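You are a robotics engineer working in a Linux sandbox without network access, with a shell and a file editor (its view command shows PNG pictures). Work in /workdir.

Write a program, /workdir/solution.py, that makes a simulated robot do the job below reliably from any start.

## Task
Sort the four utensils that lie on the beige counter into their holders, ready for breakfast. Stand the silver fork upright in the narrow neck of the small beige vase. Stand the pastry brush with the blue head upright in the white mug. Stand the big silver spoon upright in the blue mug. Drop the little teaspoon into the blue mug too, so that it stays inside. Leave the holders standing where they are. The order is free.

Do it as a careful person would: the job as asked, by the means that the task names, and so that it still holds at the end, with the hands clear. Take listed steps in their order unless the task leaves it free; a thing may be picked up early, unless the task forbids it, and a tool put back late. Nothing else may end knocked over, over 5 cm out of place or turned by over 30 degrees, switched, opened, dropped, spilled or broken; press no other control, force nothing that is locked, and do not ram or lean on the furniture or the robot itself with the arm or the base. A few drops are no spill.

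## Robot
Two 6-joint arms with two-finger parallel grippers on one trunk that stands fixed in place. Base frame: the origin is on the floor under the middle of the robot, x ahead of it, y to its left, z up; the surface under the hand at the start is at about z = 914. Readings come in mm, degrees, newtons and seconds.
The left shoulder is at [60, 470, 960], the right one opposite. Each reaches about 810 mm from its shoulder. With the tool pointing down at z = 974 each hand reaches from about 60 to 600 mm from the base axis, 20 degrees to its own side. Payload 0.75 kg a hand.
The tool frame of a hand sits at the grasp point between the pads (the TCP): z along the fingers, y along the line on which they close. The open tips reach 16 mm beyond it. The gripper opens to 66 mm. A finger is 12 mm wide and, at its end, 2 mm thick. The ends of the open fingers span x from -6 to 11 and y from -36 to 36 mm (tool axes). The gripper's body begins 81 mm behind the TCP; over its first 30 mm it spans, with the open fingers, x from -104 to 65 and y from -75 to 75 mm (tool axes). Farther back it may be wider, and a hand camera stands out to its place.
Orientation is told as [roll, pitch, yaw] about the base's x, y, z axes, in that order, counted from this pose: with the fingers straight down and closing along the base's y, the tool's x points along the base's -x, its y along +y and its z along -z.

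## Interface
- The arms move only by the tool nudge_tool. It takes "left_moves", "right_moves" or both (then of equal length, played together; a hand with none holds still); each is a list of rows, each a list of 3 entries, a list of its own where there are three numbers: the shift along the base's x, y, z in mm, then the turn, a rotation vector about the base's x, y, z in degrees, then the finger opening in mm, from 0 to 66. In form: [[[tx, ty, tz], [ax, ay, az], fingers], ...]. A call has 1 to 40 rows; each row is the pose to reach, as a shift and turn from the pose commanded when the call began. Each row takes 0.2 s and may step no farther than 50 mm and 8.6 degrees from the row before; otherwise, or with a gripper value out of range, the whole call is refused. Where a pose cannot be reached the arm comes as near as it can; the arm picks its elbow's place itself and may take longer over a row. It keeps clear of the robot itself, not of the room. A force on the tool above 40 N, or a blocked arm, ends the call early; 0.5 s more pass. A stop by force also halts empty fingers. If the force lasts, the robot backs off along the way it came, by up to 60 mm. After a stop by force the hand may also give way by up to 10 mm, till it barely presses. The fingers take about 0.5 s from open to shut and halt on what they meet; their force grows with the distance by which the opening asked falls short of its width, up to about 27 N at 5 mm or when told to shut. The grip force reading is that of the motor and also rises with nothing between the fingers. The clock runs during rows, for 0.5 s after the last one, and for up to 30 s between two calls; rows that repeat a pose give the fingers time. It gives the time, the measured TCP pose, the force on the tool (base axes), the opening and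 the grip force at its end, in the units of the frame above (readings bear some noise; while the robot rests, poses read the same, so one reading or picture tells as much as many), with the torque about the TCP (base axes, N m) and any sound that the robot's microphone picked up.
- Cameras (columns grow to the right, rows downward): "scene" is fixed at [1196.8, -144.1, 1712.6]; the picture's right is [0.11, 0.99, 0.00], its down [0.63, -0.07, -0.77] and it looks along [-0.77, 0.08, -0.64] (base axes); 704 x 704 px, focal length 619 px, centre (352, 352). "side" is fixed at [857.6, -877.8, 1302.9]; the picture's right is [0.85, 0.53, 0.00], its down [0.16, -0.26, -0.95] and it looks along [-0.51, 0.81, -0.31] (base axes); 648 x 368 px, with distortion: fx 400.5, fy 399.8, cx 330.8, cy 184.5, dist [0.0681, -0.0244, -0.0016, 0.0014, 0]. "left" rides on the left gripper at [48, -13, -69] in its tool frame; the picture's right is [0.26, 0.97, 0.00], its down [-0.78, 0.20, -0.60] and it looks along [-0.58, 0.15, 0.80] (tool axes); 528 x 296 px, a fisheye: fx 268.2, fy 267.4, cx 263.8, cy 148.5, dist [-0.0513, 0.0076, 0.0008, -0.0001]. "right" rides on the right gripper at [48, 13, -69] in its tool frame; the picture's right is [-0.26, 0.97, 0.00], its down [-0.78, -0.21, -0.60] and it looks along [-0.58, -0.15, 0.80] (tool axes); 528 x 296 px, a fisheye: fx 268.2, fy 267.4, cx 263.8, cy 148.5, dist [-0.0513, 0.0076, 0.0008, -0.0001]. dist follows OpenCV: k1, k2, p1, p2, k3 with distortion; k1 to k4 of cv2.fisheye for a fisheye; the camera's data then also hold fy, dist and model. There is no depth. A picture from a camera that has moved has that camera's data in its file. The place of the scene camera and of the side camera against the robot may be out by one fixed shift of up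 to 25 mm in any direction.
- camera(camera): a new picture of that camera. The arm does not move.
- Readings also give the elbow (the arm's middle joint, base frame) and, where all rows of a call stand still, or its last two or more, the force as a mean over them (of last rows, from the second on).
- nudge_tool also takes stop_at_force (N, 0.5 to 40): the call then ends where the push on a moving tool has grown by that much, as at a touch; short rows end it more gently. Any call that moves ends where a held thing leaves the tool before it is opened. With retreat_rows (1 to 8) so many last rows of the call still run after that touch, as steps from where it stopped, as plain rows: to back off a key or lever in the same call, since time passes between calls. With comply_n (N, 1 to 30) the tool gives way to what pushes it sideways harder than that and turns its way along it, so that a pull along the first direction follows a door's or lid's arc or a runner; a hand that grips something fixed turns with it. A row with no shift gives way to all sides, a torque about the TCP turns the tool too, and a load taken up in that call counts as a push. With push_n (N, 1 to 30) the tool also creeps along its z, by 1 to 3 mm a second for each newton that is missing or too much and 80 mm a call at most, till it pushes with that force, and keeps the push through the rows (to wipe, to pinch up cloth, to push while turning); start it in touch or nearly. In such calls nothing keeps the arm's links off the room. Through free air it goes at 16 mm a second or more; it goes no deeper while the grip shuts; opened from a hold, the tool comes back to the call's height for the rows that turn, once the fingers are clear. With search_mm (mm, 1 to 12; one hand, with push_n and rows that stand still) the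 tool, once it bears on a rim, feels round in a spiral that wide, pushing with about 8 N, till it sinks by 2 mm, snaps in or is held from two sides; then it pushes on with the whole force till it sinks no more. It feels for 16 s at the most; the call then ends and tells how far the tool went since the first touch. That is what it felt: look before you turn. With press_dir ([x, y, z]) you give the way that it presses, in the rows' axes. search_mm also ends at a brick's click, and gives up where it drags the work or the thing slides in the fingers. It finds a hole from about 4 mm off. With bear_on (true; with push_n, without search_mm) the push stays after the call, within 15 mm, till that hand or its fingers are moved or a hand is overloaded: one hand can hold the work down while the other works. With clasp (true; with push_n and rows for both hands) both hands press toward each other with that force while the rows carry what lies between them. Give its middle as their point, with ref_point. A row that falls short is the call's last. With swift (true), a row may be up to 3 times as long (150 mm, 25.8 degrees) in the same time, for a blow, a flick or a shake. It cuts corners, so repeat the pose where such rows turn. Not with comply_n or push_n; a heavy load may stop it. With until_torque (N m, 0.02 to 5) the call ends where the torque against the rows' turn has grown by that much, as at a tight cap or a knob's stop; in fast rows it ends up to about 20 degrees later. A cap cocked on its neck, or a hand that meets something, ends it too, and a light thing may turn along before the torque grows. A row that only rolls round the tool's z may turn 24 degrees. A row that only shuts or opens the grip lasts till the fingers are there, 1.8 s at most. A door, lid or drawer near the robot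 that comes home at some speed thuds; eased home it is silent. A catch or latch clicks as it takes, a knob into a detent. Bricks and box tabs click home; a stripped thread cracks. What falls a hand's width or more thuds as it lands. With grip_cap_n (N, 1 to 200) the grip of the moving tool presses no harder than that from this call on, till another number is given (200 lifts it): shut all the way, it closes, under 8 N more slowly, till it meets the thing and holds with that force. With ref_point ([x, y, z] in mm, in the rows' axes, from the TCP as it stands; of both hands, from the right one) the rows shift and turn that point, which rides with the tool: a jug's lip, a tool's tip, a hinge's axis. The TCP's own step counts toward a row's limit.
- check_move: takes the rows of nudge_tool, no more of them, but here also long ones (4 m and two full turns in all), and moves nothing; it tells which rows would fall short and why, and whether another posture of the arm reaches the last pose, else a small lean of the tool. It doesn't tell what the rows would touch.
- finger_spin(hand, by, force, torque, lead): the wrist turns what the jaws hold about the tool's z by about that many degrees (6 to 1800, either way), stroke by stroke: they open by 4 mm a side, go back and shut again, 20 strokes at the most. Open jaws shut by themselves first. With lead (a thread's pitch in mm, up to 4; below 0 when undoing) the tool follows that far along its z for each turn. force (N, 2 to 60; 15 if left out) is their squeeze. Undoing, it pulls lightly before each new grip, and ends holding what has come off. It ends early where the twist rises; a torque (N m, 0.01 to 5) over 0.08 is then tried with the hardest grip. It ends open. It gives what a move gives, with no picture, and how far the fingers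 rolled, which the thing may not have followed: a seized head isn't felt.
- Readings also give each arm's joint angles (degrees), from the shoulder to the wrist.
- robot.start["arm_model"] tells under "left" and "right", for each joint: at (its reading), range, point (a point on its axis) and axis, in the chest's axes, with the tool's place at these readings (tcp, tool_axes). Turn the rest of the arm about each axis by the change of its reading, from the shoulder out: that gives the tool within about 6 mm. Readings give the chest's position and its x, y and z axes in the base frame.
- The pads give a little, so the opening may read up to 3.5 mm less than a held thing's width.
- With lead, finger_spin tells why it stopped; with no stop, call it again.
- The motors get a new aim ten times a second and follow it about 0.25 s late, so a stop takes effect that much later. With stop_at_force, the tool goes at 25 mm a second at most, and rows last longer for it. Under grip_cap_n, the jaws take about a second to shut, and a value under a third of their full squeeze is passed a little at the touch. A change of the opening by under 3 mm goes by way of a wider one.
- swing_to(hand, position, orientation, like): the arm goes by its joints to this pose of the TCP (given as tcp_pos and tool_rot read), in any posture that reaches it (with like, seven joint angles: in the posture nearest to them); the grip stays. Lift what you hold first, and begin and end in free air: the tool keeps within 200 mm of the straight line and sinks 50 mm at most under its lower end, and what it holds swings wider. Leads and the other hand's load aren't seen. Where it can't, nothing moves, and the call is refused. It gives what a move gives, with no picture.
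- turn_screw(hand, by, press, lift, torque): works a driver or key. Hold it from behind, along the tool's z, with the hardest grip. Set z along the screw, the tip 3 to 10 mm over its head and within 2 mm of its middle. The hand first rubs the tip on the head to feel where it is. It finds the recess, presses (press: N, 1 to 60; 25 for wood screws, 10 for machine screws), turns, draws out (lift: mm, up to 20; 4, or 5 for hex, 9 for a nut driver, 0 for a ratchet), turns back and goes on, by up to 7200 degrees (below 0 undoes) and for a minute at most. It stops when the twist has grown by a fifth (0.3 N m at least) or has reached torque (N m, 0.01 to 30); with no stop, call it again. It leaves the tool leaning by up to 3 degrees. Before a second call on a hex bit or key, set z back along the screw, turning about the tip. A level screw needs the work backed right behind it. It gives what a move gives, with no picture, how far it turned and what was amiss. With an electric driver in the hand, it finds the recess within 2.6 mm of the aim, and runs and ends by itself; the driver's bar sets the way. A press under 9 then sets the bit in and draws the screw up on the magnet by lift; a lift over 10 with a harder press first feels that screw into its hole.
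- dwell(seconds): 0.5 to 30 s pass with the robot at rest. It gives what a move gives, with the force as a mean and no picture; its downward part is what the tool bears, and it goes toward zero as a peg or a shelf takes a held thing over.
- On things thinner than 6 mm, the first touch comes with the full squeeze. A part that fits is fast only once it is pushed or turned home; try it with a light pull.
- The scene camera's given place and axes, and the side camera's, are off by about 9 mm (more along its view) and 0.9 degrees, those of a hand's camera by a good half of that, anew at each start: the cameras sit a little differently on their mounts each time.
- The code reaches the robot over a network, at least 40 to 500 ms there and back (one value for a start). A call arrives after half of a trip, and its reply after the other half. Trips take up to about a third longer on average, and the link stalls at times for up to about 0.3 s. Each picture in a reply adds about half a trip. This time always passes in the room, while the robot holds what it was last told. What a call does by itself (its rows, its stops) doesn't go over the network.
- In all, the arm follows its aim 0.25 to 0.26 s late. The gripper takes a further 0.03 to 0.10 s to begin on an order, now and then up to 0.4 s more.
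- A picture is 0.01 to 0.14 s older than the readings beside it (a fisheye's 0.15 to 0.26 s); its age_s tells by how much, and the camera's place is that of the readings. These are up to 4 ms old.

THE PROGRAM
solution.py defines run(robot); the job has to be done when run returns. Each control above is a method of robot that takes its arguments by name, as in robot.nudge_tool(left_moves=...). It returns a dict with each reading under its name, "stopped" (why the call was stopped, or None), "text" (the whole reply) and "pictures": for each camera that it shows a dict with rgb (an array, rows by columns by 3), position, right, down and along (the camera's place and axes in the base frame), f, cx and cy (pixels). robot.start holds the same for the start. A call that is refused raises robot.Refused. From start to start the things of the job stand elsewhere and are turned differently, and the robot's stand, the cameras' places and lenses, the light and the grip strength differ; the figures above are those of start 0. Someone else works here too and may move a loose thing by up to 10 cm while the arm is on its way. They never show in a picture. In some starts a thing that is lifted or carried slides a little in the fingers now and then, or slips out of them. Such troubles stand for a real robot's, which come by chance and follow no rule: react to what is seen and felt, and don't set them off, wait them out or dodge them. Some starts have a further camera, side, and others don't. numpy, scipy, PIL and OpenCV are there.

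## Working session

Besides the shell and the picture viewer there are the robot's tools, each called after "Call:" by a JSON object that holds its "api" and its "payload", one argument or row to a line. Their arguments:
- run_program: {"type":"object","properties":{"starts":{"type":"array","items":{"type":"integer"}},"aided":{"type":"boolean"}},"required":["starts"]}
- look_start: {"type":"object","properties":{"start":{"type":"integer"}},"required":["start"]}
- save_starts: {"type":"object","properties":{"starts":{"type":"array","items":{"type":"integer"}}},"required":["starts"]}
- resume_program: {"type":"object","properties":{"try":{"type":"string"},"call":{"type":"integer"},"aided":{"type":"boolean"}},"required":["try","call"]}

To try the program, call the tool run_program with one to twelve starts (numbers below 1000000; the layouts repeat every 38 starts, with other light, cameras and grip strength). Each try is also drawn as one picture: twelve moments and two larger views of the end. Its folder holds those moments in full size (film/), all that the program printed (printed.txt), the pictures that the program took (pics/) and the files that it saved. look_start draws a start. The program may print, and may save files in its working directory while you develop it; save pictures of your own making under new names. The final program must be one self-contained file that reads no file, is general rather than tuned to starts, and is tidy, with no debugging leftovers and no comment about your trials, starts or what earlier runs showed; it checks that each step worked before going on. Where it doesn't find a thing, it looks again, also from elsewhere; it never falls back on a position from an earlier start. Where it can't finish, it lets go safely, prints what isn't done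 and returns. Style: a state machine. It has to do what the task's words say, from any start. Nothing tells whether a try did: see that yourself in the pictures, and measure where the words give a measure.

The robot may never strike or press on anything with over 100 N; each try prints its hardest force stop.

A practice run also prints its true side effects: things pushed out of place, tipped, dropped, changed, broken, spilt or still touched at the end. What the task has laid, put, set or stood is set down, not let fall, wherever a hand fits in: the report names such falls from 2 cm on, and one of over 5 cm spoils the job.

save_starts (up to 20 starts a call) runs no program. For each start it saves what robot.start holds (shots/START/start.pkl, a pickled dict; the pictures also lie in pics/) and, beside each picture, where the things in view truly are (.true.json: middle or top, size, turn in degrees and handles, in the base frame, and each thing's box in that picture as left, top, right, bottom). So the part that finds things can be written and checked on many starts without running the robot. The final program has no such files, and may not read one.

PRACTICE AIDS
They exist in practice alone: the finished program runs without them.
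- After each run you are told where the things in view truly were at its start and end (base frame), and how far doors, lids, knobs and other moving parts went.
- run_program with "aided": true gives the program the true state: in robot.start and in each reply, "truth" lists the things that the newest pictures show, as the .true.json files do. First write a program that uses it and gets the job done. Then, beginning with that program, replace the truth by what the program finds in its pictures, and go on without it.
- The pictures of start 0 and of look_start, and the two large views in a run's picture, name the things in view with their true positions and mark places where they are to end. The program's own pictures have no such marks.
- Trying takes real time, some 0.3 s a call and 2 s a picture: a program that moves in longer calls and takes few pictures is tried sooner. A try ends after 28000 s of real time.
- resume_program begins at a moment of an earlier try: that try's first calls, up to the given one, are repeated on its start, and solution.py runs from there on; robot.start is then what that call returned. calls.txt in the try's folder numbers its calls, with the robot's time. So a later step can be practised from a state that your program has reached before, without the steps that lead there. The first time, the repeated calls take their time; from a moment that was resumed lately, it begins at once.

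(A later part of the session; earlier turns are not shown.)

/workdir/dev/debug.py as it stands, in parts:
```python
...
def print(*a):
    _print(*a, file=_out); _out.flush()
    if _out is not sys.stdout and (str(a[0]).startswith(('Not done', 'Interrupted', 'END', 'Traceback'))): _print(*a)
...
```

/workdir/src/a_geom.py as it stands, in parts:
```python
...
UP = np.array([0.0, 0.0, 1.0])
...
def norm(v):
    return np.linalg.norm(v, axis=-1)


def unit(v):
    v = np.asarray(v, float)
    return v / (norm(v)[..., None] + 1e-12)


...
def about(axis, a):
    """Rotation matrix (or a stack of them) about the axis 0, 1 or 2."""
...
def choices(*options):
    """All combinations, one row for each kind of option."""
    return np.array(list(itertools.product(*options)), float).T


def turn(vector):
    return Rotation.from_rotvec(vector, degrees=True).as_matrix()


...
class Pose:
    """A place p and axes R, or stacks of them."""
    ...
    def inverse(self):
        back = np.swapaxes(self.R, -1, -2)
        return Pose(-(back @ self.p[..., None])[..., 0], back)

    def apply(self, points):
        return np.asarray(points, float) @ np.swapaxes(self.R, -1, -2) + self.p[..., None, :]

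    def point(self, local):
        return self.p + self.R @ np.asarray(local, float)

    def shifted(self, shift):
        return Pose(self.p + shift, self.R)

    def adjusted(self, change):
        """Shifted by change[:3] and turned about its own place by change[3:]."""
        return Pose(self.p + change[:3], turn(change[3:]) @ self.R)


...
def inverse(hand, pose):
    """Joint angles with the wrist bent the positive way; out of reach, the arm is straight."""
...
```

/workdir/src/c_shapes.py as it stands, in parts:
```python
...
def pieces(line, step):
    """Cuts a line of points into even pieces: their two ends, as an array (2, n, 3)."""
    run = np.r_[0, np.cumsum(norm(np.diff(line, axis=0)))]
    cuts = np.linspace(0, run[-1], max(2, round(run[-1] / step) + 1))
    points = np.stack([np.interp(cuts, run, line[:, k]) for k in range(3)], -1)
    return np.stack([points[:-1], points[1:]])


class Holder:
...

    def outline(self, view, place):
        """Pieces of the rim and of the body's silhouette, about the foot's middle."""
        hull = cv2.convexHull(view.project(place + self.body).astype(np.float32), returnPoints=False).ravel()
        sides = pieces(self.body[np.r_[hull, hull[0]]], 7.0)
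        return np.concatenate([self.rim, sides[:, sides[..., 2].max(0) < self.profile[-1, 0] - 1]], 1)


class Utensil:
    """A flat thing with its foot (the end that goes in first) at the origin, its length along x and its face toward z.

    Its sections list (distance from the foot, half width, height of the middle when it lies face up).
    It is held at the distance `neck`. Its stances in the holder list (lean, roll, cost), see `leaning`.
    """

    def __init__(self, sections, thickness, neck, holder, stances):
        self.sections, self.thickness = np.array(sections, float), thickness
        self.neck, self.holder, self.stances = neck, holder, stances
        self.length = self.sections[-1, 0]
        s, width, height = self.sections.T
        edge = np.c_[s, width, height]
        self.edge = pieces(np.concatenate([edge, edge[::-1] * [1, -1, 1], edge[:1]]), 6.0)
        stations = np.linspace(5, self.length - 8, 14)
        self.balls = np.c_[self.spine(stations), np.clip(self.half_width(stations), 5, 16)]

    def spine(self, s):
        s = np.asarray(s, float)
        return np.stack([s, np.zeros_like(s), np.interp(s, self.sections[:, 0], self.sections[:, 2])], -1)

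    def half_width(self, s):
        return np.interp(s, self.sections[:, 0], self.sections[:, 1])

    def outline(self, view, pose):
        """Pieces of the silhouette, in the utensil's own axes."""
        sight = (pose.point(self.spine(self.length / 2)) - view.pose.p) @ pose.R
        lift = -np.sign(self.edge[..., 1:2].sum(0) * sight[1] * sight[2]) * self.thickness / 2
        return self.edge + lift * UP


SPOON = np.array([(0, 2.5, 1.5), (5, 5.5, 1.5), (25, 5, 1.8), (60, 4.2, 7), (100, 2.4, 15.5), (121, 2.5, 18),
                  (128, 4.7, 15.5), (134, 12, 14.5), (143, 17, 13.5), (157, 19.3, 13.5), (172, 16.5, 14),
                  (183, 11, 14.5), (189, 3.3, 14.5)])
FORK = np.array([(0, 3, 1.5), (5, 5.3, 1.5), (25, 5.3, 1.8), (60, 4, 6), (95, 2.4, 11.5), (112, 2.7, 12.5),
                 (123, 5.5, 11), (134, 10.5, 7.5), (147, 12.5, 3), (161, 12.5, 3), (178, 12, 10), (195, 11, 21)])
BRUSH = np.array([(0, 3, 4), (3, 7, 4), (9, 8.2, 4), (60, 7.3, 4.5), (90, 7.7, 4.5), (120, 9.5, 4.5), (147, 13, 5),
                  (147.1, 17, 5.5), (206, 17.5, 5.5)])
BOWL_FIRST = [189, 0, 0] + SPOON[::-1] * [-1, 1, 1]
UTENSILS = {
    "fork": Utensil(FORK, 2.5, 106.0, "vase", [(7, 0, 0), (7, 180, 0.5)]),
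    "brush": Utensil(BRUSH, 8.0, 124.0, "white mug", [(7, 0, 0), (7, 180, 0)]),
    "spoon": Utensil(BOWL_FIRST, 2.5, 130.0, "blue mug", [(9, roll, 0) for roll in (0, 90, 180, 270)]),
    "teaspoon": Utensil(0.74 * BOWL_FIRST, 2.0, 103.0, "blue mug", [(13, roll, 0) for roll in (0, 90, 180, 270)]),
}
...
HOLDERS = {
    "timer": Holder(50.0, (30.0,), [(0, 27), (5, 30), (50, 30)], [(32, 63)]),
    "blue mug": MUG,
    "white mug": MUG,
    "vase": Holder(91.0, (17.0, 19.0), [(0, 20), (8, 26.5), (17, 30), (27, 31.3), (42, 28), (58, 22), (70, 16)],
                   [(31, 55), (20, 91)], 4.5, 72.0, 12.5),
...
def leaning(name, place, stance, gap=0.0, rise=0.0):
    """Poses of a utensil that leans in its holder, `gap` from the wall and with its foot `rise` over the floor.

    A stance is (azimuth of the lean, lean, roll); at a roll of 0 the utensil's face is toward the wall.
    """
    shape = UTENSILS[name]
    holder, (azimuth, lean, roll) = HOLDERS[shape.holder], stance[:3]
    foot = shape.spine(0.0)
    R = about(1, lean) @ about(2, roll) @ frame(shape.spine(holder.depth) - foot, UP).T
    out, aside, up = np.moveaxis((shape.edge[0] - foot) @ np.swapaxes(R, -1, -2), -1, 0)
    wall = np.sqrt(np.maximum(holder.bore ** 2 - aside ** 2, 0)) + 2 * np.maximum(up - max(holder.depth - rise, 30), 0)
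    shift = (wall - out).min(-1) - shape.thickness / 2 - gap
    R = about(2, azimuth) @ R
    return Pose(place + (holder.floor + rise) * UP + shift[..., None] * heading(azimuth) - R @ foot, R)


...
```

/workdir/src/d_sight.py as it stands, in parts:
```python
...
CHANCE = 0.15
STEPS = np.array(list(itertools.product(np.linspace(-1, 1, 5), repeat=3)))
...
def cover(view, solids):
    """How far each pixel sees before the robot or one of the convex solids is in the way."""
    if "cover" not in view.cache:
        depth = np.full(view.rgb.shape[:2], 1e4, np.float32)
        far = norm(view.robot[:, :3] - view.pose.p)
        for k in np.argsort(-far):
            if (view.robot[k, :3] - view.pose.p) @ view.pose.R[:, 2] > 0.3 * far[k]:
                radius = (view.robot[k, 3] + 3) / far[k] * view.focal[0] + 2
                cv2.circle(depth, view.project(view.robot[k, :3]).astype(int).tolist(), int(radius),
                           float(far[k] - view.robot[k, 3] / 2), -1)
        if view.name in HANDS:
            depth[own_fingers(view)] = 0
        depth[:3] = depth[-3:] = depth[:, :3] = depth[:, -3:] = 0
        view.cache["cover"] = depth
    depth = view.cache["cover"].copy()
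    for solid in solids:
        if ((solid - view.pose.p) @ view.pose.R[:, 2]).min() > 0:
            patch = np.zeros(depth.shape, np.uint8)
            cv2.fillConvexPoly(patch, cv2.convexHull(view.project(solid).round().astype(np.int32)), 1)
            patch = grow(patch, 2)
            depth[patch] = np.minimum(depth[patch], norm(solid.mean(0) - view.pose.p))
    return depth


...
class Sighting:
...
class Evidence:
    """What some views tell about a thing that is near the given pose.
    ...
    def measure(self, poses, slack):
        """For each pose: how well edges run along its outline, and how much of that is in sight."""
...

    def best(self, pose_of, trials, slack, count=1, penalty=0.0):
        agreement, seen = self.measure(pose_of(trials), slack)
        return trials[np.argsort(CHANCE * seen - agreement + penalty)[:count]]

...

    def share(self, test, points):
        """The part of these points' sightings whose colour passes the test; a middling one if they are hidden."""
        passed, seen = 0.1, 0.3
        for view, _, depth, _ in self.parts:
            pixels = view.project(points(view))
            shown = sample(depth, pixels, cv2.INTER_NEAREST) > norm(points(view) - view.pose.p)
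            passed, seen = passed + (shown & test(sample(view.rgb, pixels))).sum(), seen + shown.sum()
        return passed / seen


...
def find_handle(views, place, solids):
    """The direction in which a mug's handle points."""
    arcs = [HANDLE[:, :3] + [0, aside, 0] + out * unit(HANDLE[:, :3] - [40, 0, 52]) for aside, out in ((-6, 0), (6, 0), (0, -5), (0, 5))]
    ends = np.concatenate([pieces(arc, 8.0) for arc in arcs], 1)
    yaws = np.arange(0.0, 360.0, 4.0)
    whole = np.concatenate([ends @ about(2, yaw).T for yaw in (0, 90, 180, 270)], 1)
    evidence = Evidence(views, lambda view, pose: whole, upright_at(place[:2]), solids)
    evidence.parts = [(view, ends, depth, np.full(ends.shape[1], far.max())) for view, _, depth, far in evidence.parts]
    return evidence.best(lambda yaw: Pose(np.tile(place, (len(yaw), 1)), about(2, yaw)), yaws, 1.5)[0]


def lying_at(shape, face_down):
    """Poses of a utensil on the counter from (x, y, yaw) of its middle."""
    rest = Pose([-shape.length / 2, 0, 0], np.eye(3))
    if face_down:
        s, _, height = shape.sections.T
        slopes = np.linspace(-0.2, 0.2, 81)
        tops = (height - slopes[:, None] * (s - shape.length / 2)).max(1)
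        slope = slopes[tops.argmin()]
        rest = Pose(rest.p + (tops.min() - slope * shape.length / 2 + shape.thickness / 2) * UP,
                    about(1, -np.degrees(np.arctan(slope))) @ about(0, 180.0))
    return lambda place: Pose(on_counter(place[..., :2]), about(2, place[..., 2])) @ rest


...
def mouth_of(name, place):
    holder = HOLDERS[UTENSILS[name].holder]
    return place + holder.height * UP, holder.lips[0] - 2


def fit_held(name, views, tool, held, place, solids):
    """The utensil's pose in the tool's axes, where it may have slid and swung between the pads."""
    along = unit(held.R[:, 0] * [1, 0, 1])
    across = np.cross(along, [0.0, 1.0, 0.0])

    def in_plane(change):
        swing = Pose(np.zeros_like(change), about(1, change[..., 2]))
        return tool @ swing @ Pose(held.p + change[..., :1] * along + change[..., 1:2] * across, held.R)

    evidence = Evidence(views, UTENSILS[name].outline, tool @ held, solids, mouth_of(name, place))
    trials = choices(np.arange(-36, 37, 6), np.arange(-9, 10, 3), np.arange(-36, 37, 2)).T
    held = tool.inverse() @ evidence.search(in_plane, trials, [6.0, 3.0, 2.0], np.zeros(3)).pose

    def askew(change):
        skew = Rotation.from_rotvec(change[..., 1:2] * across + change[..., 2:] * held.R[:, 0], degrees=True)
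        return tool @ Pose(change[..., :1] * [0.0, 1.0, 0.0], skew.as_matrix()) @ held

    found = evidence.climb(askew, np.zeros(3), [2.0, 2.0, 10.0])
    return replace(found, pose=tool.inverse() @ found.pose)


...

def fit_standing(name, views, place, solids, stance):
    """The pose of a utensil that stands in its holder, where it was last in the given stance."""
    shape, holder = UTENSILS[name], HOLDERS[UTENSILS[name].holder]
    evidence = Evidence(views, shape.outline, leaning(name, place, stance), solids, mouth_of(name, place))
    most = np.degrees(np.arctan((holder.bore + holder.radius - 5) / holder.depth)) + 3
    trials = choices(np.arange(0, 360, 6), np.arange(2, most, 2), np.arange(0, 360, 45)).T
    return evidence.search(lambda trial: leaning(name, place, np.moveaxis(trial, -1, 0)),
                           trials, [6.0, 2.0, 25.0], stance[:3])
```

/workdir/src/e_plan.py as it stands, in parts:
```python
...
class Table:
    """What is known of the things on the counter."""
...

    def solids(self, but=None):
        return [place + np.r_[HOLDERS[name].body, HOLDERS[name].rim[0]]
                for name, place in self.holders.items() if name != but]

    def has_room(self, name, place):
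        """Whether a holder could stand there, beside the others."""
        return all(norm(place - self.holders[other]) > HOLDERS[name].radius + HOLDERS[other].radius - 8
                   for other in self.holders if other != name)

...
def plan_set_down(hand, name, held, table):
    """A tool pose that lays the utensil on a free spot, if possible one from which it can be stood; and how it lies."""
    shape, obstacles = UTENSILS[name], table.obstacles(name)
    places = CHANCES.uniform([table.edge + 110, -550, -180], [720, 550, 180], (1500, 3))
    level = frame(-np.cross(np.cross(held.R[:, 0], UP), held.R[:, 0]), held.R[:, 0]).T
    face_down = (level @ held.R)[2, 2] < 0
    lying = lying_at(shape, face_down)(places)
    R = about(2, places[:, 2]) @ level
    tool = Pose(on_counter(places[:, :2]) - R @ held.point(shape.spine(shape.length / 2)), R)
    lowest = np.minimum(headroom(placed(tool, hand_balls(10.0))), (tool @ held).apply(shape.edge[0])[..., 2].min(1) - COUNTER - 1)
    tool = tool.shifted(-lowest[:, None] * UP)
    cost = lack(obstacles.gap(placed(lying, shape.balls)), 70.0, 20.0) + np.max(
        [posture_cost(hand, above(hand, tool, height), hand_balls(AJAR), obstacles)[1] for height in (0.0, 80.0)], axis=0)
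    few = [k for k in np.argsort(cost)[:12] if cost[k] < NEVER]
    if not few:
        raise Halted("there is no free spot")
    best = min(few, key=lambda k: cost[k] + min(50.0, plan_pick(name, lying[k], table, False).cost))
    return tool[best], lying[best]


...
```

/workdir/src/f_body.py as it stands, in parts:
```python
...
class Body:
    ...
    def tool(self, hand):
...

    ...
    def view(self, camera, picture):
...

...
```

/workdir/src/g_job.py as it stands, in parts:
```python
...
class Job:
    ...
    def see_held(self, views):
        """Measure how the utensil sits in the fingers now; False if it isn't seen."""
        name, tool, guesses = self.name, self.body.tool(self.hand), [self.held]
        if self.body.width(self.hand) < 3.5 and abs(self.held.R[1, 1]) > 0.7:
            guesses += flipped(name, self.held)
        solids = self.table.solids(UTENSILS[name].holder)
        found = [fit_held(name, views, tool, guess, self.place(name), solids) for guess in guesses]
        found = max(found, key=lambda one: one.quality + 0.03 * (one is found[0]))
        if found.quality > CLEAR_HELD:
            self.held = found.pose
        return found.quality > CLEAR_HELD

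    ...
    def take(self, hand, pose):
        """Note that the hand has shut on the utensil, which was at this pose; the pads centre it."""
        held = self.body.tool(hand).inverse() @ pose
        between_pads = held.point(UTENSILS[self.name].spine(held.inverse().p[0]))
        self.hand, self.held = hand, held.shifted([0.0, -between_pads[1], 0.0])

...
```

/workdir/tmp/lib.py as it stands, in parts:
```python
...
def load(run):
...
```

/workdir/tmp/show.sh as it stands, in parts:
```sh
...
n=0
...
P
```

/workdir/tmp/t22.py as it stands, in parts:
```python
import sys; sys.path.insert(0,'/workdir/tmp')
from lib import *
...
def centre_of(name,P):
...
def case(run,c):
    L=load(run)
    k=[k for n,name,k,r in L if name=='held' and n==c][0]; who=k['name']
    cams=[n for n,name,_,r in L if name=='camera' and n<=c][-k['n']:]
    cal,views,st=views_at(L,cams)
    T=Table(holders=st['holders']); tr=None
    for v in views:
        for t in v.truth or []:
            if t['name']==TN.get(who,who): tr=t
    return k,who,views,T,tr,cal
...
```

```bash
cd /workdir && tmp/show.sh 007_start11 188 200 | grep -v -E "found|calib|lying q" | cut -c1-150; for i in 0 4 11 45 46 47 12 13 14 16 19; do grep -B1 -E "grip [lr] 0 ->" runs/007_start$i/debug.txt | grep -E "reach" | grep -E " 9[23][0-9]\.[0-9]*\]" | sed -e 's/.*err//; s/ w .*//' | tr -s ' ' | paste -sd'|'; done
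```

```text
 [188] grip r 46 -> 46.1/0.1 F [0.3, -0.5, 0.2] z 1158.4
[188] t=443 CHOOSE teaspoon left None
 plan teaspoon Pick(cost=(1.0642350560054843), hand='left', option=array([103., 20., 0., 0.]))
[188] t=443 APPROACH teaspoon left [103. 20. 0. 0.]
 [189] glide l vias 0 to [ -6. -20. 122. -8. 59. -156.] err [-0.8 -1.1 -0.6]
[191] t=446 GRASP teaspoon left [103. 20. 0. 0.]
 [192] reach l [381.9 407.8 959.4] err [-0.7 -0.2 -0.5] 0.3 F [-0.2, 2, 5.8] w 46.0
 [195] reach l [382.7 407.5 945.4] err [-0.1 0.5 -0.6] 0.4 F [1.6, -0.4, 6.9] w 26.9
 [197] reach l [381.8 407.6 931.4] err [ 0.5 0.5 -0. ] 0.4 F [-15.2, 2.7, 8.6] w 26.9
 [198] grip l 0 -> 6.8/32.8 F [-10, 4.6, 9.9] z 931.7
 [199] reach l [381.8 407.6 961.4] err [ 0.4 0.4 -2.2] 0.5 F [3.8, 0.4, -10.5] w 6.8
 [200] reach l [ 369.5 410. 1011.4] err [-1.2 0.6 0.5] 0.3 F [2.8, -2.1, -9.3] w 6.8
[200] t=462 ROUTE teaspoon left None
[200] t=462 CARRY teaspoon left [80. 13. 0. 0.]
 [1.4 0.1 0.3] 0.5 F [-14.2, -2.1, 8.7]| [ 1.6 -1. 0.5] 0.2 F [-0.8, -1.0, 11.3]| [ 0.9 0.8 -0.7] 0.3 F [-3.0, -2.1, 10.3]| [-0.7 -0. -0.2] 0.6 F [-8.6, 5.5, 8.9]| [ 0.1 -0.2 -1.3] 0.3 F [-11.0, 10.7, 5.5]
 [ 1.1 0.1 -0.2] 0.7 F [-13.2, -7.3, 7.0]| [ 1.4 -0.7 0.4] 0.1 F [-26.4, -15.9, -1.2]| [ 1. -0.3 -0.3] 0.5 F [-8.5, 5.7, 7.6]| [ 1.2 0.5 -0.6] 0.3 F [-21.0, 8.6, 3.1]
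 [-0.8 1.6 0.3] 0.1 F [-14.7, -8.4, 4.8]| [2.6 0.4 1.1] 0.7 F [17.9, 14.0, 20.7]| [1.2 0.2 2.3] 0.5 F [-9.4, 4.9, 12.3]| [ 0.5 0.5 -0. ] 0.4 F [-15.2, 2.7, 8.6]
 [ 0.1 0. -1. ] 0.6 F [-13.7, -5.4, 3.7]| [ 0.9 -0.8 0.3] 1.1 F [-18.5, 19.3, 4.4]| [ 0.3 -0.6 0.5] 0.3 F [-12.5, 6.9, 6.8]| [ 0.2 0.6 -0.7] 0.3 F [-8.3, 3.0, 10.0]
 [ 1. -0.3 -1. ] 0.5 F [-2.1, -0.8, 13.4]| [1.3 0.4 0.8] 0.5 F [-12.5, -8.2, 5.4]| [ 0.9 -1.3 -2.3] 0.5 F [-9.5, 6.6, 3.9]| [ 0.5 -1.6 -1.5] 0.3 F [-8.1, 2.3, 10.1]
 [1.2 0.7 1.1] 0.4 F [-12.9, -2.8, 4.5]| [ 0.5 -1. 1. ] 0.2 F [-17.1, -22.0, 0.9]| [-0. -1.5 1.2] 0.3 F [-8.4, 2.8, 9.0]| [ 2.7 -0.6 -1. ] 0.2 F [3.9, -0.2, 11.4]
 [ 0.1 -1.3 0.9] 0.4 F [-10.3, -0.3, 5.2]| [1.3 0.3 0. ] 0.3 F [-6.4, -6.0, 7.9]| [ 1.2 -1.3 -0.5] 0.4 F [-5.5, -4.9, 8.7]| [ 0.1 -1. -1.2] 0.1 F [-16.7, 11.9, 2.5]| [ 1.2 0.8 -1.4] 0.4 F [2.4, 0.5, 11.2]| [ 0.3 0. -1.5] 0.1 F [2.3, -0.5, 8.9]| [-0.2 -0.2 -1.2] 0.4 F [-12.3, 1.4, 7.9]
 [ 0.4 -0.3 1.5] 0.6 F [-10.4, -4.8, 7.2]| [ 0.4 -1. 1. ] 0.6 F [-14.7, -12.9, 3.4]| [0.6 0.6 0.6] 0.3 F [-6.7, 3.6, 7.2]| [ 0.3 0.4 -0.1] 0.3 F [-11.6, -2.7, 11.2]
 [ 0.2 0.1 -1.4] 0.3 F [-5.7, -2.1, 9.6]| [-0.3 0.4 1.7] 0.6 F [-18.9, -9.7, 3.9]| [ 1. 0.1 -0.5] 0.1 F [0.3, -0.1, 11.0]| [ 1.1 0.4 -0.4] 0.3 F [-4.7, 3.0, 8.7]
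 [ 1.2 -0.5 -0.1] 0.2 F [-12.4, -2.4, 7.7]| [ 0.3 -0.1 0.2] 0.3 F [-6.3, -5.4, 9.4]| [-0.5 -0.1 1. ] 0.4 F [-15.1, 13.3, 2.7]| [ 1.4 0.1 -0.5] 0.6 F [5.6, -5.3, 15.0]| [ 0.4 -0.4 1. ] 0.4 F [1.7, 0.0, 12.0]
 [ 0.3 -0. -0.2] 0.5 F [-13.5, -2.0, 8.8]| [ 0.9 1. -1.2] 0.7 F [-6.3, -4.6, 12.4]| [-1.3 -0.9 -1. ] 0.4 F [-4.1, 3.2, 7.7]| [ 0.6 0.7 -1.9] 0.7 F [-8.1, 8.2, 5.8]
```

```bash
cd /workdir && tmp/show.sh 007_start13 110 172 | grep -v -E "calib|lying q|glide" | cut -c1-170; tmp/show.sh 007_start14 150 172 | grep -v -E "calib|lying q|glide" | cut -c1-130
```

```text
 [110] grip l 0 -> 3.4/21.9 F [-15.6, 7.2, 4.8] z 932.5
 [111] reach l [581.6 246.9 961.8] err [-0.6 -1.6 -2.2] 0.3 F [9.6, -4.3, -4.4] w 3.7
 [112] reach l [ 570.1 251.8 1011.8] err [ 0.2 0.1 -2.3] 0.6 F [1.4, -1.1, -8] w 3.7
[112] t=292 ROUTE spoon left None
[112] t=292 HAND_OVER spoon left None
 [114] reach r [ 459.6 -157.3 1281.1] err [ 0.5 -1.4 -0.8] 0.3 F [-17.5, -4.7, -7.2] w 45.8
 [116] held q=0.62 seen=1.6 foot moved [-4.3 1.7 32. ] tcp-in-utensil [83.7 2.1 20.5] w=3.7 | vs truth dc [-2.2 1. -0.2] z [1163.5 1350.8]/[1162, 1351] tilt 101 yaw -78.0
Interrupted in hand_over: a pose is out of reach
[116] t=306 RECOVER spoon left None
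 [117] grip l 0 -> 3.7/21.9 F [8.8, -8.7, 1.4] z 1244.4
 [118] grip r 46 -> 45.8/0.1 F [-11.4, -4.4, -4] z 1280.8
[118] t=311 ROUTE spoon left None
[118] t=311 HAND_OVER spoon left None
 [120] reach r [ 455.2 -76.9 1241.9] err [ 0.7 -2. 1.2] 0.4 F [11.8, 4.2, 1.8] w 45.8
 [122] held q=0.59 seen=1.6 foot moved [-0.5 0.8 0.3] tcp-in-utensil [83. -0.7 22. ] w=3.7 | vs truth dc [-1.5 -0.2 0.8] z [1098.6 1281.5]/[1093, 1284] tilt 106 yaw -137.
 [124] reach r [ 455.6 -40. 1232.3] err [-0.3 -0.1 -0.2] 0.3 F [-7.9, -3.7, -3.4] w 45.8
 [126] held q=0.59 seen=1.5 foot moved [ 4.1 -1. -1.9] tcp-in-utensil [86. 0.1 22.2] w=3.7 | vs truth dc [-3.3 -2.1 -1.6] z [1094.5 1278.4]/[1093, 1284] tilt 106 yaw -137
 [127] reach r [ 459.2 -13.5 1220.9] err [ 0.1 -0.7 0.8] 0.2 F [-16.9, -11.5, -9.7] w 45.8
 [129] grip r 0 -> 6.5/21.9 F [-8.3, -4, -1.9] z 1222.3
 [131] grip l 46 -> 46.2/0.0 F [-0.8, 0.9, 0.2] z 1174.7
 [132] reach l [ 467.7 59.5 1167.4] err [-0.3 0.6 -1.8] 0.7 F [22, -12.9, 1.2] w 46.2
[133] t=344 ROUTE spoon right None
[133] t=344 CARRY spoon right [300. 9. 90. 0.]
[134] t=352 WATCH spoon right [300. 9. 90. 0.]
[135] t=356 AIM spoon right [300. 9. 90. 0.]
 [137] held q=0.44 seen=1.2 foot moved [-0.1 -0.9 -0.6] tcp-in-utensil [132.1 -0.4 3.6] w=6.5 | vs truth dc [-2.4 0.9 -1.7] z [1027.3 1214.9]/[1026, 1219] tilt 91 yaw 123
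 [138] reach r [ 472.5 140.9 1161.4] err [ 2.7 -0.9 1.3] 0.3 F [12, 28.9, -0.4] w 6.5
[138] t=360 LOWER spoon right [300. 9. 90. 0.]
 [139] reach r [ 472.5 140.9 1146.4] err [-1.9 -0.2 0.3] 0.4 F [14.2, 28.9, -1.5] w 6.5
 [141] held q=0.44 seen=1.3 foot moved [ 0.6 -0.7 0.5] tcp-in-utensil [132.6 0.5 3.3] w=6.5 | vs truth dc [-2.3 1.2 -1.9] z [1015.2 1202.5]/[1015, 1208] tilt 90 yaw 113.0
 [142] reach r [ 472.7 139.9 1144.8] err [-0.9 -1.2 -0.4] 0.0 F [13.1, 28.2, -1.1] w 6.5
 [144] reach r [ 472.7 139.9 1116.8] err [ 1.2 -0.2 -0.2] 0.2 F [0.5, -1.6, 2.8] w 6.5
 [145] reach r [ 472.5 140.2 1080.8] err [-2.2 0.6 -0.4] 0.3 F [3.4, 3.5, 4.9] w 6.5
 [147] held q=0.45 seen=1.0 foot moved [4.1 0.6 0.2] tcp-in-utensil [136.7 -0.1 2.4] w=6.5 | vs truth dc [-1.8 2. -6.1] z [ 945.3 1131.9]/[948, 1141] tilt 89 yaw 114.0 (8
 [148] reach r [ 476.4 127.5 1068.7] err [ 0.9 0.4 -1. ] 0.5 F [11.4, 21.5, -4.1] w 6.5
 [150] reach r [ 477.2 129.3 1054.9] err [ 1.3 -0.4 0. ] 0.1 F [-6.7, -11.2, 2.7] w 6.5
[150] t=379 RELEASE spoon right [300. 9. 90. 0.]
 [152] grip r 12 -> 12.8/0.1 F [7.8, 13.6, -2] z 1055.7
 [153] grip r 46 -> 45.6/0.0 F [6.3, 12.5, -3.4] z 1055.3
 [154] reach r [ 435.6 103. 1064. ] err [ 0.7 -1.7 2.5] 0.6 F [11.2, 20.6, -2.9] w 45.6
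[154] t=387 VERIFY spoon right [300. 9. 90. 0.]
 [157] standing spoon [300. 9. 90.] q=0.28 seen=1.5 lean 16 az 5 | vs truth dc [41.6 25. 13.7] z [ 919.3 1101.9]/[913, 1081] tilt 55 yaw 49.0 (72,-5)
[157] t=387 CHOOSE spoon right [300. 9. 90. 0.]
[157] t=387 SEARCH None right None
 [150] held q=0.42 seen=1.1 foot moved [-5. 3.1 0.5] tcp-in-utensil [98.7 0.2 15. ] w=6.8 | vs truth dc [-4.4 2. 4.3] z [1082.3 12
 [152] reach l [ 436.7 60.6 1124.8] err [-0.4 0.5 1.8] 0.4 F [-19.1, 8.7, -0.7] w 6.8
[152] t=389 LOWER teaspoon left [60. 13. 0. 0.]
 [153] reach l [ 436.7 60.6 1109.8] err [ 0.1 -0.5 0.2] 0.4 F [0.2, 0.4, 3.9] w 6.8
 [155] held q=0.38 seen=1.1 foot moved [-4.8 -1.3 -1.2] tcp-in-utensil [93.7 0.5 14.7] w=6.8 | vs truth dc [-3.4 3.7 9. ] z [1020.
 [156] reach l [ 436.5 58.3 1103.1] err [0.3 0.9 0.6] 0.3 F [0, 0.4, 5.1] w 6.8
 [157] reach l [ 436.5 58.3 1075.1] err [ 0. -0.5 -1.5] 0.4 F [3.6, -2.3, 3.7] w 6.8
 [158] reach l [ 432.5 51.4 1039.1] err [0.2 0.2 1.2] 0.6 F [2.3, -2, 3.8] w 6.8
 [160] held q=0.39 seen=0.5 foot moved [10.2 1.3 2.5] tcp-in-utensil [104.2 -0.5 15.9] w=6.8 | vs truth dc [-3.8 -0.9 -1.1] z [ 94
 [161] reach l [ 432.7 51.5 1121.3] err [ 0.3 -0.9 -0.5] 0.4 F [1.1, 2.2, -7.6] w 6.8
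[161] t=405 AIM teaspoon left [60. 13. 0. 0.]
 [163] held q=0.46 seen=1.2 foot moved [10.7 0.8 -3.7] tcp-in-utensil [114.4 -0. 15.7] w=6.8 | vs truth dc [ -4.5 -1.9 -12. ] z [1
[163] t=405 ROUTE teaspoon left [60. 13. 0. 0.]
[163] t=405 CARRY teaspoon left [70. 13. 0. 0.]
[165] t=415 WATCH teaspoon left [70. 13. 0. 0.]
[166] t=421 AIM teaspoon left [70. 13. 0. 0.]
 [168] held q=0.37 seen=1.4 foot moved [ 2.8 -1.2 -2.7] tcp-in-utensil [116.8 -0.1 16.1] w=6.8 | vs truth dc [ -4.9 -2.7 -13.7] z 
 [169] reach l [ 431.3 69.3 1142. ] err [-0.2 1.1 -1.2] 0.3 F [23.5, -11.4, -0.9] w 6.8
[169] t=426 LOWER teaspoon left [70. 13. 0. 0.]
 [170] reach l [ 431.3 69.3 1127. ] err [0.8 0.9 2.2] 0.4 F [2.6, -2.3, 3.9] w 6.8
 [172] held q=0.42 seen=1.2 foot moved [-9.8 -1.1 2.1] tcp-in-utensil [107.1 1.8 16.3] w=6.8 | vs truth dc [-5.6 0.3 -3.8] z [1028
```

```bash
cd /workdir && cat > tmp/ed.py <<'P'
def sub(f, a, b, n=1):
    s=open(f).read(); assert s.count(a)>=1, (f,a); assert n!=1 or s.count(a)==1,(f,a,s.count(a)); open(f,'w').write(s.replace(a,b))
def between(f, a, b, new):
    s=open(f).read(); i=s.index(a); j=s.index(b,i) if b else len(s); open(f,'w').write(s[:i]+new+s[j:])
P
cp -r src tmp/src_007; PYTHONPATH=tmp python - <<'P'
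from ed import *
f='src/c_shapes.py'
between(f,"class Utensil:","UTENSILS = {",'''class Utensil:
    """A flat thing with its foot (the end that goes in first) at the origin, its length along x and its face toward z.

    Its sections list (distance from the foot, half width, height when it lies face up, depth of the bowl).
    It is held at the distance `neck`. Its stances in the holder list (lean, roll, cost), see `leaning`.
    """

    def __init__(self, sections, thickness, neck, holder, stances):
        self.sections, self.thickness = np.array(sections, float), thickness
        self.neck, self.holder, self.stances = neck, holder, stances
        s, width, height, belly = self.sections.T
        self.length, edge = s[-1], np.c_[s, width, height]
        self.edge = pieces(np.concatenate([edge, edge[::-1] * [1, -1, 1], edge[:1]]), 6.0)
        self.belly = np.interp(self.edge[..., 0], s, belly)
        self.skin = np.concatenate([self.edge[0], self.spine(s) - belly[:, None] * UP])
        stations = np.linspace(5, self.length - 8, 14)
        self.balls = np.c_[self.spine(stations), np.clip(self.half_width(stations), 5, 16)]

    def spine(self, s):
        s = np.asarray(s, float)
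        return np.stack([s, np.zeros_like(s), np.interp(s, self.sections[:, 0], self.sections[:, 2])], -1)

    def half_width(self, s):
        return np.interp(s, self.sections[:, 0], self.sections[:, 1])

    def outline(self, view, pose):
        """Pieces of the silhouette, in the utensil's own axes."""
        _, aside, up = (view.pose.p - pose.point(self.spine(self.length / 2))) @ pose.R
        s, y, z = np.moveaxis(self.edge, -1, 0)
        lift = -np.sign(y.sum(0) * aside * up)
        wide, deep = abs(y * up) + 1e-6, self.belly * abs(aside) * (lift < 0)
        both = np.hypot(wide, deep)
        return np.stack([s, y * wide / both, z + lift * self.thickness / 2 - self.belly * deep / both], -1)


FORK = np.array([(0, 3, 1.5, 0), (5, 5.3, 1.5, 0), (25, 5.3, 1.8, 0), (60, 4, 6, 0), (95, 2.4, 11.5, 0),
                 (112, 2.7, 12.5, 0), (123, 5.5, 11, 0), (134, 10.5, 7.5, 0), (147, 12.5, 3, 0), (161, 12.5, 3, 0),
                 (178, 12, 10, 0), (195, 11, 21, 0)])
BRUSH = np.array([(0, 3, 4, 0), (3, 7, 4, 0), (9, 8.2, 4, 0), (60, 7.3, 4.5, 0), (90, 7.7, 4.5, 0), (120, 9.5, 4.5, 0),
                  (147, 13, 5, 0), (147.1, 17, 5.5, 0), (206, 17.5, 5.5, 0)])
SPOON = np.array([(0, 3.3, 14.5, 0), (6, 11, 14.5, 5), (17, 16.5, 14, 10), (32, 19.3, 13.5, 12), (46, 17, 13.5, 10),
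                  (55, 12, 14.5, 6), (61, 4.7, 15.5, 1), (68, 2.5, 18, 0), (89, 2.4, 15.5, 0), (129, 4.2, 7, 0),
                  (164, 5, 1.8, 0), (184, 5.5, 1.5, 0), (189, 2.5, 1.5, 0)])
''')
between(f,'    "spoon": Utensil(','}\nMUG','''    "spoon": Utensil(SPOON, 2.5, 130.0, "blue mug", [(14, 0, 0), (9, 180, 2.5)]),
    "teaspoon": Utensil(0.74 * SPOON, 2.0, 103.0, "blue mug", [(15, 0, 0), (13, 90, 1), (13, 180, 1), (13, 270, 1)]),
''')
sub(f,"np.moveaxis((shape.edge[0] - foot)","np.moveaxis((shape.skin - foot)")
sub(f,'''    def outline(self, view, place):
        """Pieces of the rim''','''    def outline(self, view, place):
        """Pieces of the rim''')
f='src/d_sight.py'
sub(f,"        s, _, height = shape.sections.T\n","        s, _, height, _ = shape.sections.T\n")
sub(f,"np.minimum(depth[patch], norm(solid.mean(0) - view.pose.p))","np.minimum(depth[patch], norm(solid - view.pose.p).min() - 20)")
between(f,"    def best(self","    def share(self",'''    def scores(self, poses, slack):
        agreement, seen = self.measure(poses, slack)
        return agreement - CHANCE * seen

    def climb(self, pose_of, start, spans):
        """Refines parameters, three at a time, as far as the views give a reason to; and tells what is then seen."""
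        values, blocks = start, []
        for first in range(0, len(spans), 3):
            blocks.append(np.unique(STEPS @ np.eye(3, len(spans), first), axis=0) * spans)
        for scale, slack in ((1.0, 2.5), (0.5, 1.5), (0.25, 1.0), (0.1, 1.0)):
            for steps in blocks:
                trials = values + scale * steps
                values = trials[np.argmax(self.scores(pose_of(trials), slack) - 0.01 * norm((trials - start) / spans) ** 2)]
        agreement, seen = self.measure(pose_of(values[None]), 1.0)
        return Sighting(pose_of(values), agreement[0] / (seen[0] + 0.1), seen[0], values)

    def search(self, pose_of, trials, spans, expected, doubt=np.inf):
        """Refines what is expected and the most promising of many trials; those must be clearly better to win."""
        def surprise(values):
            return 0.02 * norm((values - expected) / doubt) ** 2

        found, scores = [self.climb(pose_of, expected, spans)], self.scores(pose_of(trials), 2.5) - surprise(trials)
        for _ in range(5):
            start = trials[scores.argmax()]
            found.append(self.climb(pose_of, start, spans))
            scores[abs((trials - start) / spans).max(1) < 1.6] = -np.inf
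        weights = np.array([(one.quality - CHANCE) * one.seen - surprise(one.values) for one in found])
        return found[weights.argmax() if weights.max() > 1.25 * weights[0] + 0.08 else 0]

''')
sub(f,"    return evidence.best(lambda yaw: Pose(np.tile(place, (len(yaw), 1)), about(2, yaw)), yaws, 1.5)[0]","    return yaws[evidence.scores(Pose(np.tile(place, (len(yaws), 1)), about(2, yaws)), 1.5).argmax()]")
between(f,"def fit_held(","def fit_standing",'''def between_pads(name, held):
    """The point of a held utensil's spine at which the pads grip it, in the tool's axes."""
    spine = held.apply(UTENSILS[name].spine(np.arange(UTENSILS[name].length)))
    return spine[norm((spine - [0.0, 0.0, 8.0]) * [1.0, 0.0, 0.3]).argmin()]


def fit_held(name, views, tool, held, place, solids):
    """The utensil's pose in the tool's axes, where it may have slid and swung between the pads."""
    closing, along, pivot = np.array([0.0, 1.0, 0.0]), unit(held.R[:, 0] * [1, 0, 1]), between_pads(name, held)
    across = np.cross(along, closing)

    def pose_of(change):
        aside, skew, roll, slide, shift, swing = np.moveaxis(change[..., None], -2, 0)
        turned = Pose(pivot + aside * closing, turn(swing * closing) @ turn(skew * across + roll * along))
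        return tool @ turned @ Pose(held.p - pivot + slide * along + shift * across, held.R)

    evidence = Evidence(views, UTENSILS[name].outline, tool @ held, solids, mouth_of(name, place))
    trials = choices((-3, 0, 3), (0,), (0,), np.arange(-24, 25, 6), np.arange(-6, 7, 3), np.arange(-44, 45, 2)).T
    found = evidence.search(pose_of, trials, [3.0, 2.0, 8.0, 5.0, 3.0, 2.0], np.zeros(6), [5, 4, 20, 10, 5, 15])
    return replace(found, pose=tool.inverse() @ found.pose)


def flipped(name, held):
    """The two poses in which a utensil, taken by its edges, would have turned flat between the pads."""
    pivot = Pose(between_pads(name, held), np.eye(3))
    return [pivot.adjusted(np.r_[0, 0, 0, roll * held.R[:, 0]]) @ pivot.inverse() @ held for roll in (-90, 90)]


''')
f='src/e_plan.py'
between(f,"    def solids(self","    def has_room",'''    def solids(self, *but):
        """Convex pieces that make up the holders and what stands in them."""
        solids = [place + np.r_[HOLDERS[name].body, HOLDERS[name].rim[0]]
                  for name, place in self.holders.items() if name not in but]
        for name, pose in self.standing.items():
            skin = UTENSILS[name].skin
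            solids += [pose.apply(skin[abs(skin[:, 0] - middle) < 32])
                       for middle in np.arange(80, UTENSILS[name].length + 15, 45) if name not in but]
        return solids

''')
sub(f,"(tool @ held).apply(shape.edge[0])","(tool @ held).apply(shape.skin)")
f='src/g_job.py'
sub(f,"        solids = self.table.solids(UTENSILS[name].holder)\n        found = fit_standing","        solids = self.table.solids(name, UTENSILS[name].holder)\n        found = fit_standing")
sub(f,"""        between_pads = held.point(UTENSILS[self.name].spine(held.inverse().p[0]))
        self.hand, self.held = hand, held.shifted([0.0, -between_pads[1], 0.0])""","""        self.hand, self.held = hand, held.shifted(between_pads(self.name, held) * [0, -1, 0])""")
sub('tmp/t22.py',"T=Table(holders=st['holders'])","T=Table(holders=st['holders'],standing={n:Pose(*p) for n,p in st['standing'].items()})")
P
cat > tmp/t24.py <<'P'
import sys; sys.path.insert(0,'/workdir/tmp')
from t22 import *
import t22
np.set_printoptions(precision=0)
# refit all held cases from the grasp's nominal; residual vs truth relative to the nominal's; and from perturbed starts
rng=np.random.default_rng(0); stats=[]
for run in sys.argv[1:]:
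    L=load(run); t22.load=lambda r:L; cur=None; line=''; done=set(); count=0
    for n,name,k,r in L:
        if name=='state':
            st=k['state']
            if st=='grasp': first=None
        if name=='held' and n not in done:
            done.add(n); who=k['name']; tool=Pose(*k['tool'])
            if first is None or cur!=(who,k['hand']): first=Pose(*k['held']); cur=(who,k['hand']); line+='\n %s %s%s '%(run[9:],who[:2],k['hand'][0]); count=0
            count+=1
            if count>3: continue
            _,_,views,T,tr,cal=case(run,n)
            place=T.holders[UTENSILS[who].holder]; solids=T.solids(UTENSILS[who].holder)
            f=fit_held(who,views,tool,first,place,solids); A=(tool@first).R
            d=(centre_of(who,f.pose)-centre_of(who,first))@first.R
            foot=(f.pose.p-first.p)@first.R
            piv=Pose(between_pads(who,first),np.eye(3)); s=rng.choice([-1,1],2)
            pert=piv.adjusted(np.r_[0,0,0,0,s[0]*18,0])@piv.inverse()@first.shifted(s[1]*9*first.R[:,0])
            g=fit_held(who,views,tool,pert,place,solids); e=norm(g.pose.p-f.pose.p)
            stats.append((f.quality,*abs(foot),e,count,st=='hand_over'))
            line+=' [%d%s %s q%.2f p%.0f]'%(n,'H' if st=='hand_over' else '',' '.join('%.0f'%x for x in foot),f.quality,e)
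    print(line.replace('-0 ','0 '),end='')
S=np.array(stats); np.set_printoptions(precision=2); print('\nmedian',np.median(S,0)[:5],'p>8:',(S[:,4]>8).mean())
P
time python tmp/t24.py 007_start{0,2,4,11,45,46,47,12,13,14,16,19} > tmp/o1.txt; cat tmp/o1.txt
```

```text
 0 for  [38 -1 3 5 q0.51 p4] [42 -5 0 7 q0.52 p6] [48 -6 4 4 q0.37 p6]
 0 brr  [120 -3 -2 0 q0.77 p1] [124 -4 2 1 q0.74 p0] [133 -1 2 1 q0.69 p8]
 0 spl  [162H 2 -2 -1 q0.62 p4] [165H 4 0 -2 q0.66 p5]
 0 spr  [176 -1 7 4 q0.63 p3] [180 -3 3 4 q0.51 p2] [188 1 4 3 q0.46 p3]
 0 tel  [216 -2 -3 -2 q0.50 p4] [220 4 -1 -4 q0.47 p2] [226 0 0 -2 q0.37 p10]
 2 for  [40H -3 -2 3 q0.45 p22] [48H 0 -1 -1 q0.50 p5]
 4 for  [40H 1 1 2 q0.61 p1] [43H 0 -1 0 q0.63 p5]
 4 fol  [54 1 1 -1 q0.62 p3] [58 0 1 -1 q0.55 p6] [64 -1 1 -2 q0.58 p3]
 4 brr  [92 1 0 -1 q0.76 p0] [96 2 -1 -1 q0.75 p0] [101 1 0 0 q0.70 p1]
 4 spl  [130 -2 -1 0 q0.61 p0] [134 -3 -2 -1 q0.57 p2] [139 -1 -4 0 q0.46 p6]
 4 tel  [169 -2 -1 1 q0.47 p2] [173 -1 -2 -1 q0.57 p1] [180 0 -6 1 q0.33 p26]
 11 for  [39H 5 -1 -2 q0.45 p9] [42H -1 1 0 q0.52 p4]
 11 fol  [53 -6 -4 0 q0.67 p6] [61 2 -3 2 q0.61 p1] [68 -3 -1 1 q0.52 p1]
 11 brr  [97 1 2 2 q0.74 p1] [101 0 2 1 q0.67 p1] [105 1 1 2 q0.67 p0]
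 11 spl  [134 20 5 -55 q0.41 p5] [140 17 17 -54 q0.42 p17] [147 1 9 2 q0.28 p45]
 11 tel  [206 0 3 2 q0.64 p0] [211 -2 2 2 q0.52 p1] [216 2 2 3 q0.36 p35]
 45 for  [38H 4 -1 0 q0.53 p2] [41H 6 -3 -2 q0.52 p14]
 45 fol  [52 1 2 -1 q0.65 p4] [57 2 1 -1 q0.57 p5] [63 1 -1 -4 q0.52 p4]
 45 brl  [94 7 -1 1 q0.70 p2] [99 2 -1 2 q0.60 p7] [104 2 -1 3 q0.64 p38]
 45 spl  [131 1 -1 1 q0.61 p6] [135 -3 -2 -4 q0.58 p1] [140 -2 -5 -4 q0.51 p9]
 45 tel  [168 -4 -2 -1 q0.45 p30] [172 -2 1 -1 q0.36 p31] [178 1 -1 0 q0.29 p31]
 46 for  [38 -6 4 8 q0.69 p6] [44 -2 6 5 q0.68 p6] [51 2 -1 -2 q0.43 p13]
 46 brr  [82 1 1 -7 q0.68 p3] [88 0 1 -7 q0.66 p3] [93 1 2 -4 q0.61 p9]
 46 spl  [123 -2 2 -9 q0.55 p5] [128 0 -3 -13 q0.56 p0] [136 -1 4 -1 q0.33 p16]
 46 tel  [165 6 3 0 q0.67 p4] [169 7 2 0 q0.50 p2] [174 8 1 0 q0.44 p32]
 47 for  [40H -5 -2 1 q0.51 p7] [43H -3 -6 -2 q0.53 p19]
 47 fol  [55 -1 0 2 q0.57 p0] [59 -2 0 2 q0.52 p0] [67 0 0 2 q0.50 p0]
 47 brr  [97 -6 -2 -3 q0.74 p4] [104 -2 -2 -3 q0.73 p3] [110 -2 -2 -3 q0.70 p5]
 47 spl  [141 -1 -1 -2 q0.56 p0] [145 0 -1 -2 q0.49 p2] [151 2 -2 -4 q0.34 p67]
 47 tel  [182 8 1 -8 q0.61 p3] [187 13 0 -6 q0.57 p0] [193 9 2 -3 q0.52 p3]
 12 for  [39 -1 -1 15 q0.53 p3] [43 -1 -1 14 q0.45 p10] [48 -4 1 13 q0.37 p5]
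 12 brr  [104 -2 3 -1 q0.65 p5] [108 0 1 -1 q0.70 p1] [113 -1 2 -1 q0.60 p4]
 12 spl  [141 -4 -3 -1 q0.59 p5] [145 -6 -1 1 q0.57 p2] [150 -1 -3 -1 q0.47 p2]
 12 tel  [214 -7 -5 1 q0.16 p28] [218 7 -2 17 q0.16 p1] [221 -1 6 24 q0.14 p101]
 12 tel  [250 -4 -1 4 q0.69 p2] [254 -2 0 0 q0.59 p5] [259 -2 -1 4 q0.60 p1]
 13 for  [39 1 -2 2 q0.50 p10] [43 -3 3 5 q0.55 p10] [49 -1 1 7 q0.47 p11]
 13 brr  [78 0 -3 -2 q0.75 p1] [82 2 -2 0 q0.69 p1] [86 1 -3 -1 q0.69 p0]
 13 spl  [116H 0 -1 -27 q0.66 p10] [122H 4 -1 -26 q0.64 p2] [126H 6 0 -28 q0.59 p14]
 13 spr  [137 0 1 1 q0.47 p3] [141 0 1 1 q0.48 p3] [147 0 -6 -1 q0.41 p73]
 13 tel  [189 -2 -1 1 q0.69 p0] [194 -4 0 1 q0.62 p1] [198 0 -3 -2 q0.46 p1]
 14 for  [38 3 1 0 q0.58 p3] [43 1 1 0 q0.56 p0] [49 0 1 -1 q0.52 p1]
 14 brr  [78 -1 1 3 q0.71 p9] [83 0 0 2 q0.75 p2] [87 0 0 1 q0.74 p0]
 14 spl  [114 -5 -2 -5 q0.72 p1] [118 -3 -3 -4 q0.65 p2] [123 -1 1 -6 q0.67 p1]
 14 tel  [150 -2 3 0 q0.48 p7] [155 3 3 0 q0.45 p2] [160 -4 3 1 q0.30 p26]
 16 for  [38 -1 1 2 q0.66 p0] [42 -1 2 2 q0.58 p0] [48 -2 3 5 q0.49 p10]
 16 brr  [77 0 7 -4 q0.70 p1] [81 -1 7 -4 q0.71 p0] [85 -2 6 -4 q0.70 p0]
 16 spl  [115 -3 7 -7 q0.56 p4] [119 2 2 -10 q0.57 p5] [124 -3 8 -4 q0.55 p13]
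 16 tel  [190 -2 -3 0 q0.69 p1] [194 -2 -2 -1 q0.59 p3] [201 0 2 0 q0.41 p30]
 19 for  [38 2 0 0 q0.69 p0] [42 2 0 0 q0.66 p0] [47 2 0 0 q0.45 p0]
 19 brr  [75 4 -1 1 q0.75 p2] [79 4 -2 1 q0.73 p1] [83 4 -1 1 q0.70 p1]
 19 spl  [110 -3 -3 2 q0.50 p2] [114 2 -5 1 q0.51 p4] [119 0 -7 -4 q0.45 p7]
 19 tel  [147 -6 4 1 q0.40 p2] [151 1 2 1 q0.31 p9] [157 -3 5 6 q0.40 p3]
median [0.57 1.8  1.63 1.78 3.19] p>8: 0.23333333333333334
real	6m53.926s
user	6m12.252s
sys	0m39.126s
```

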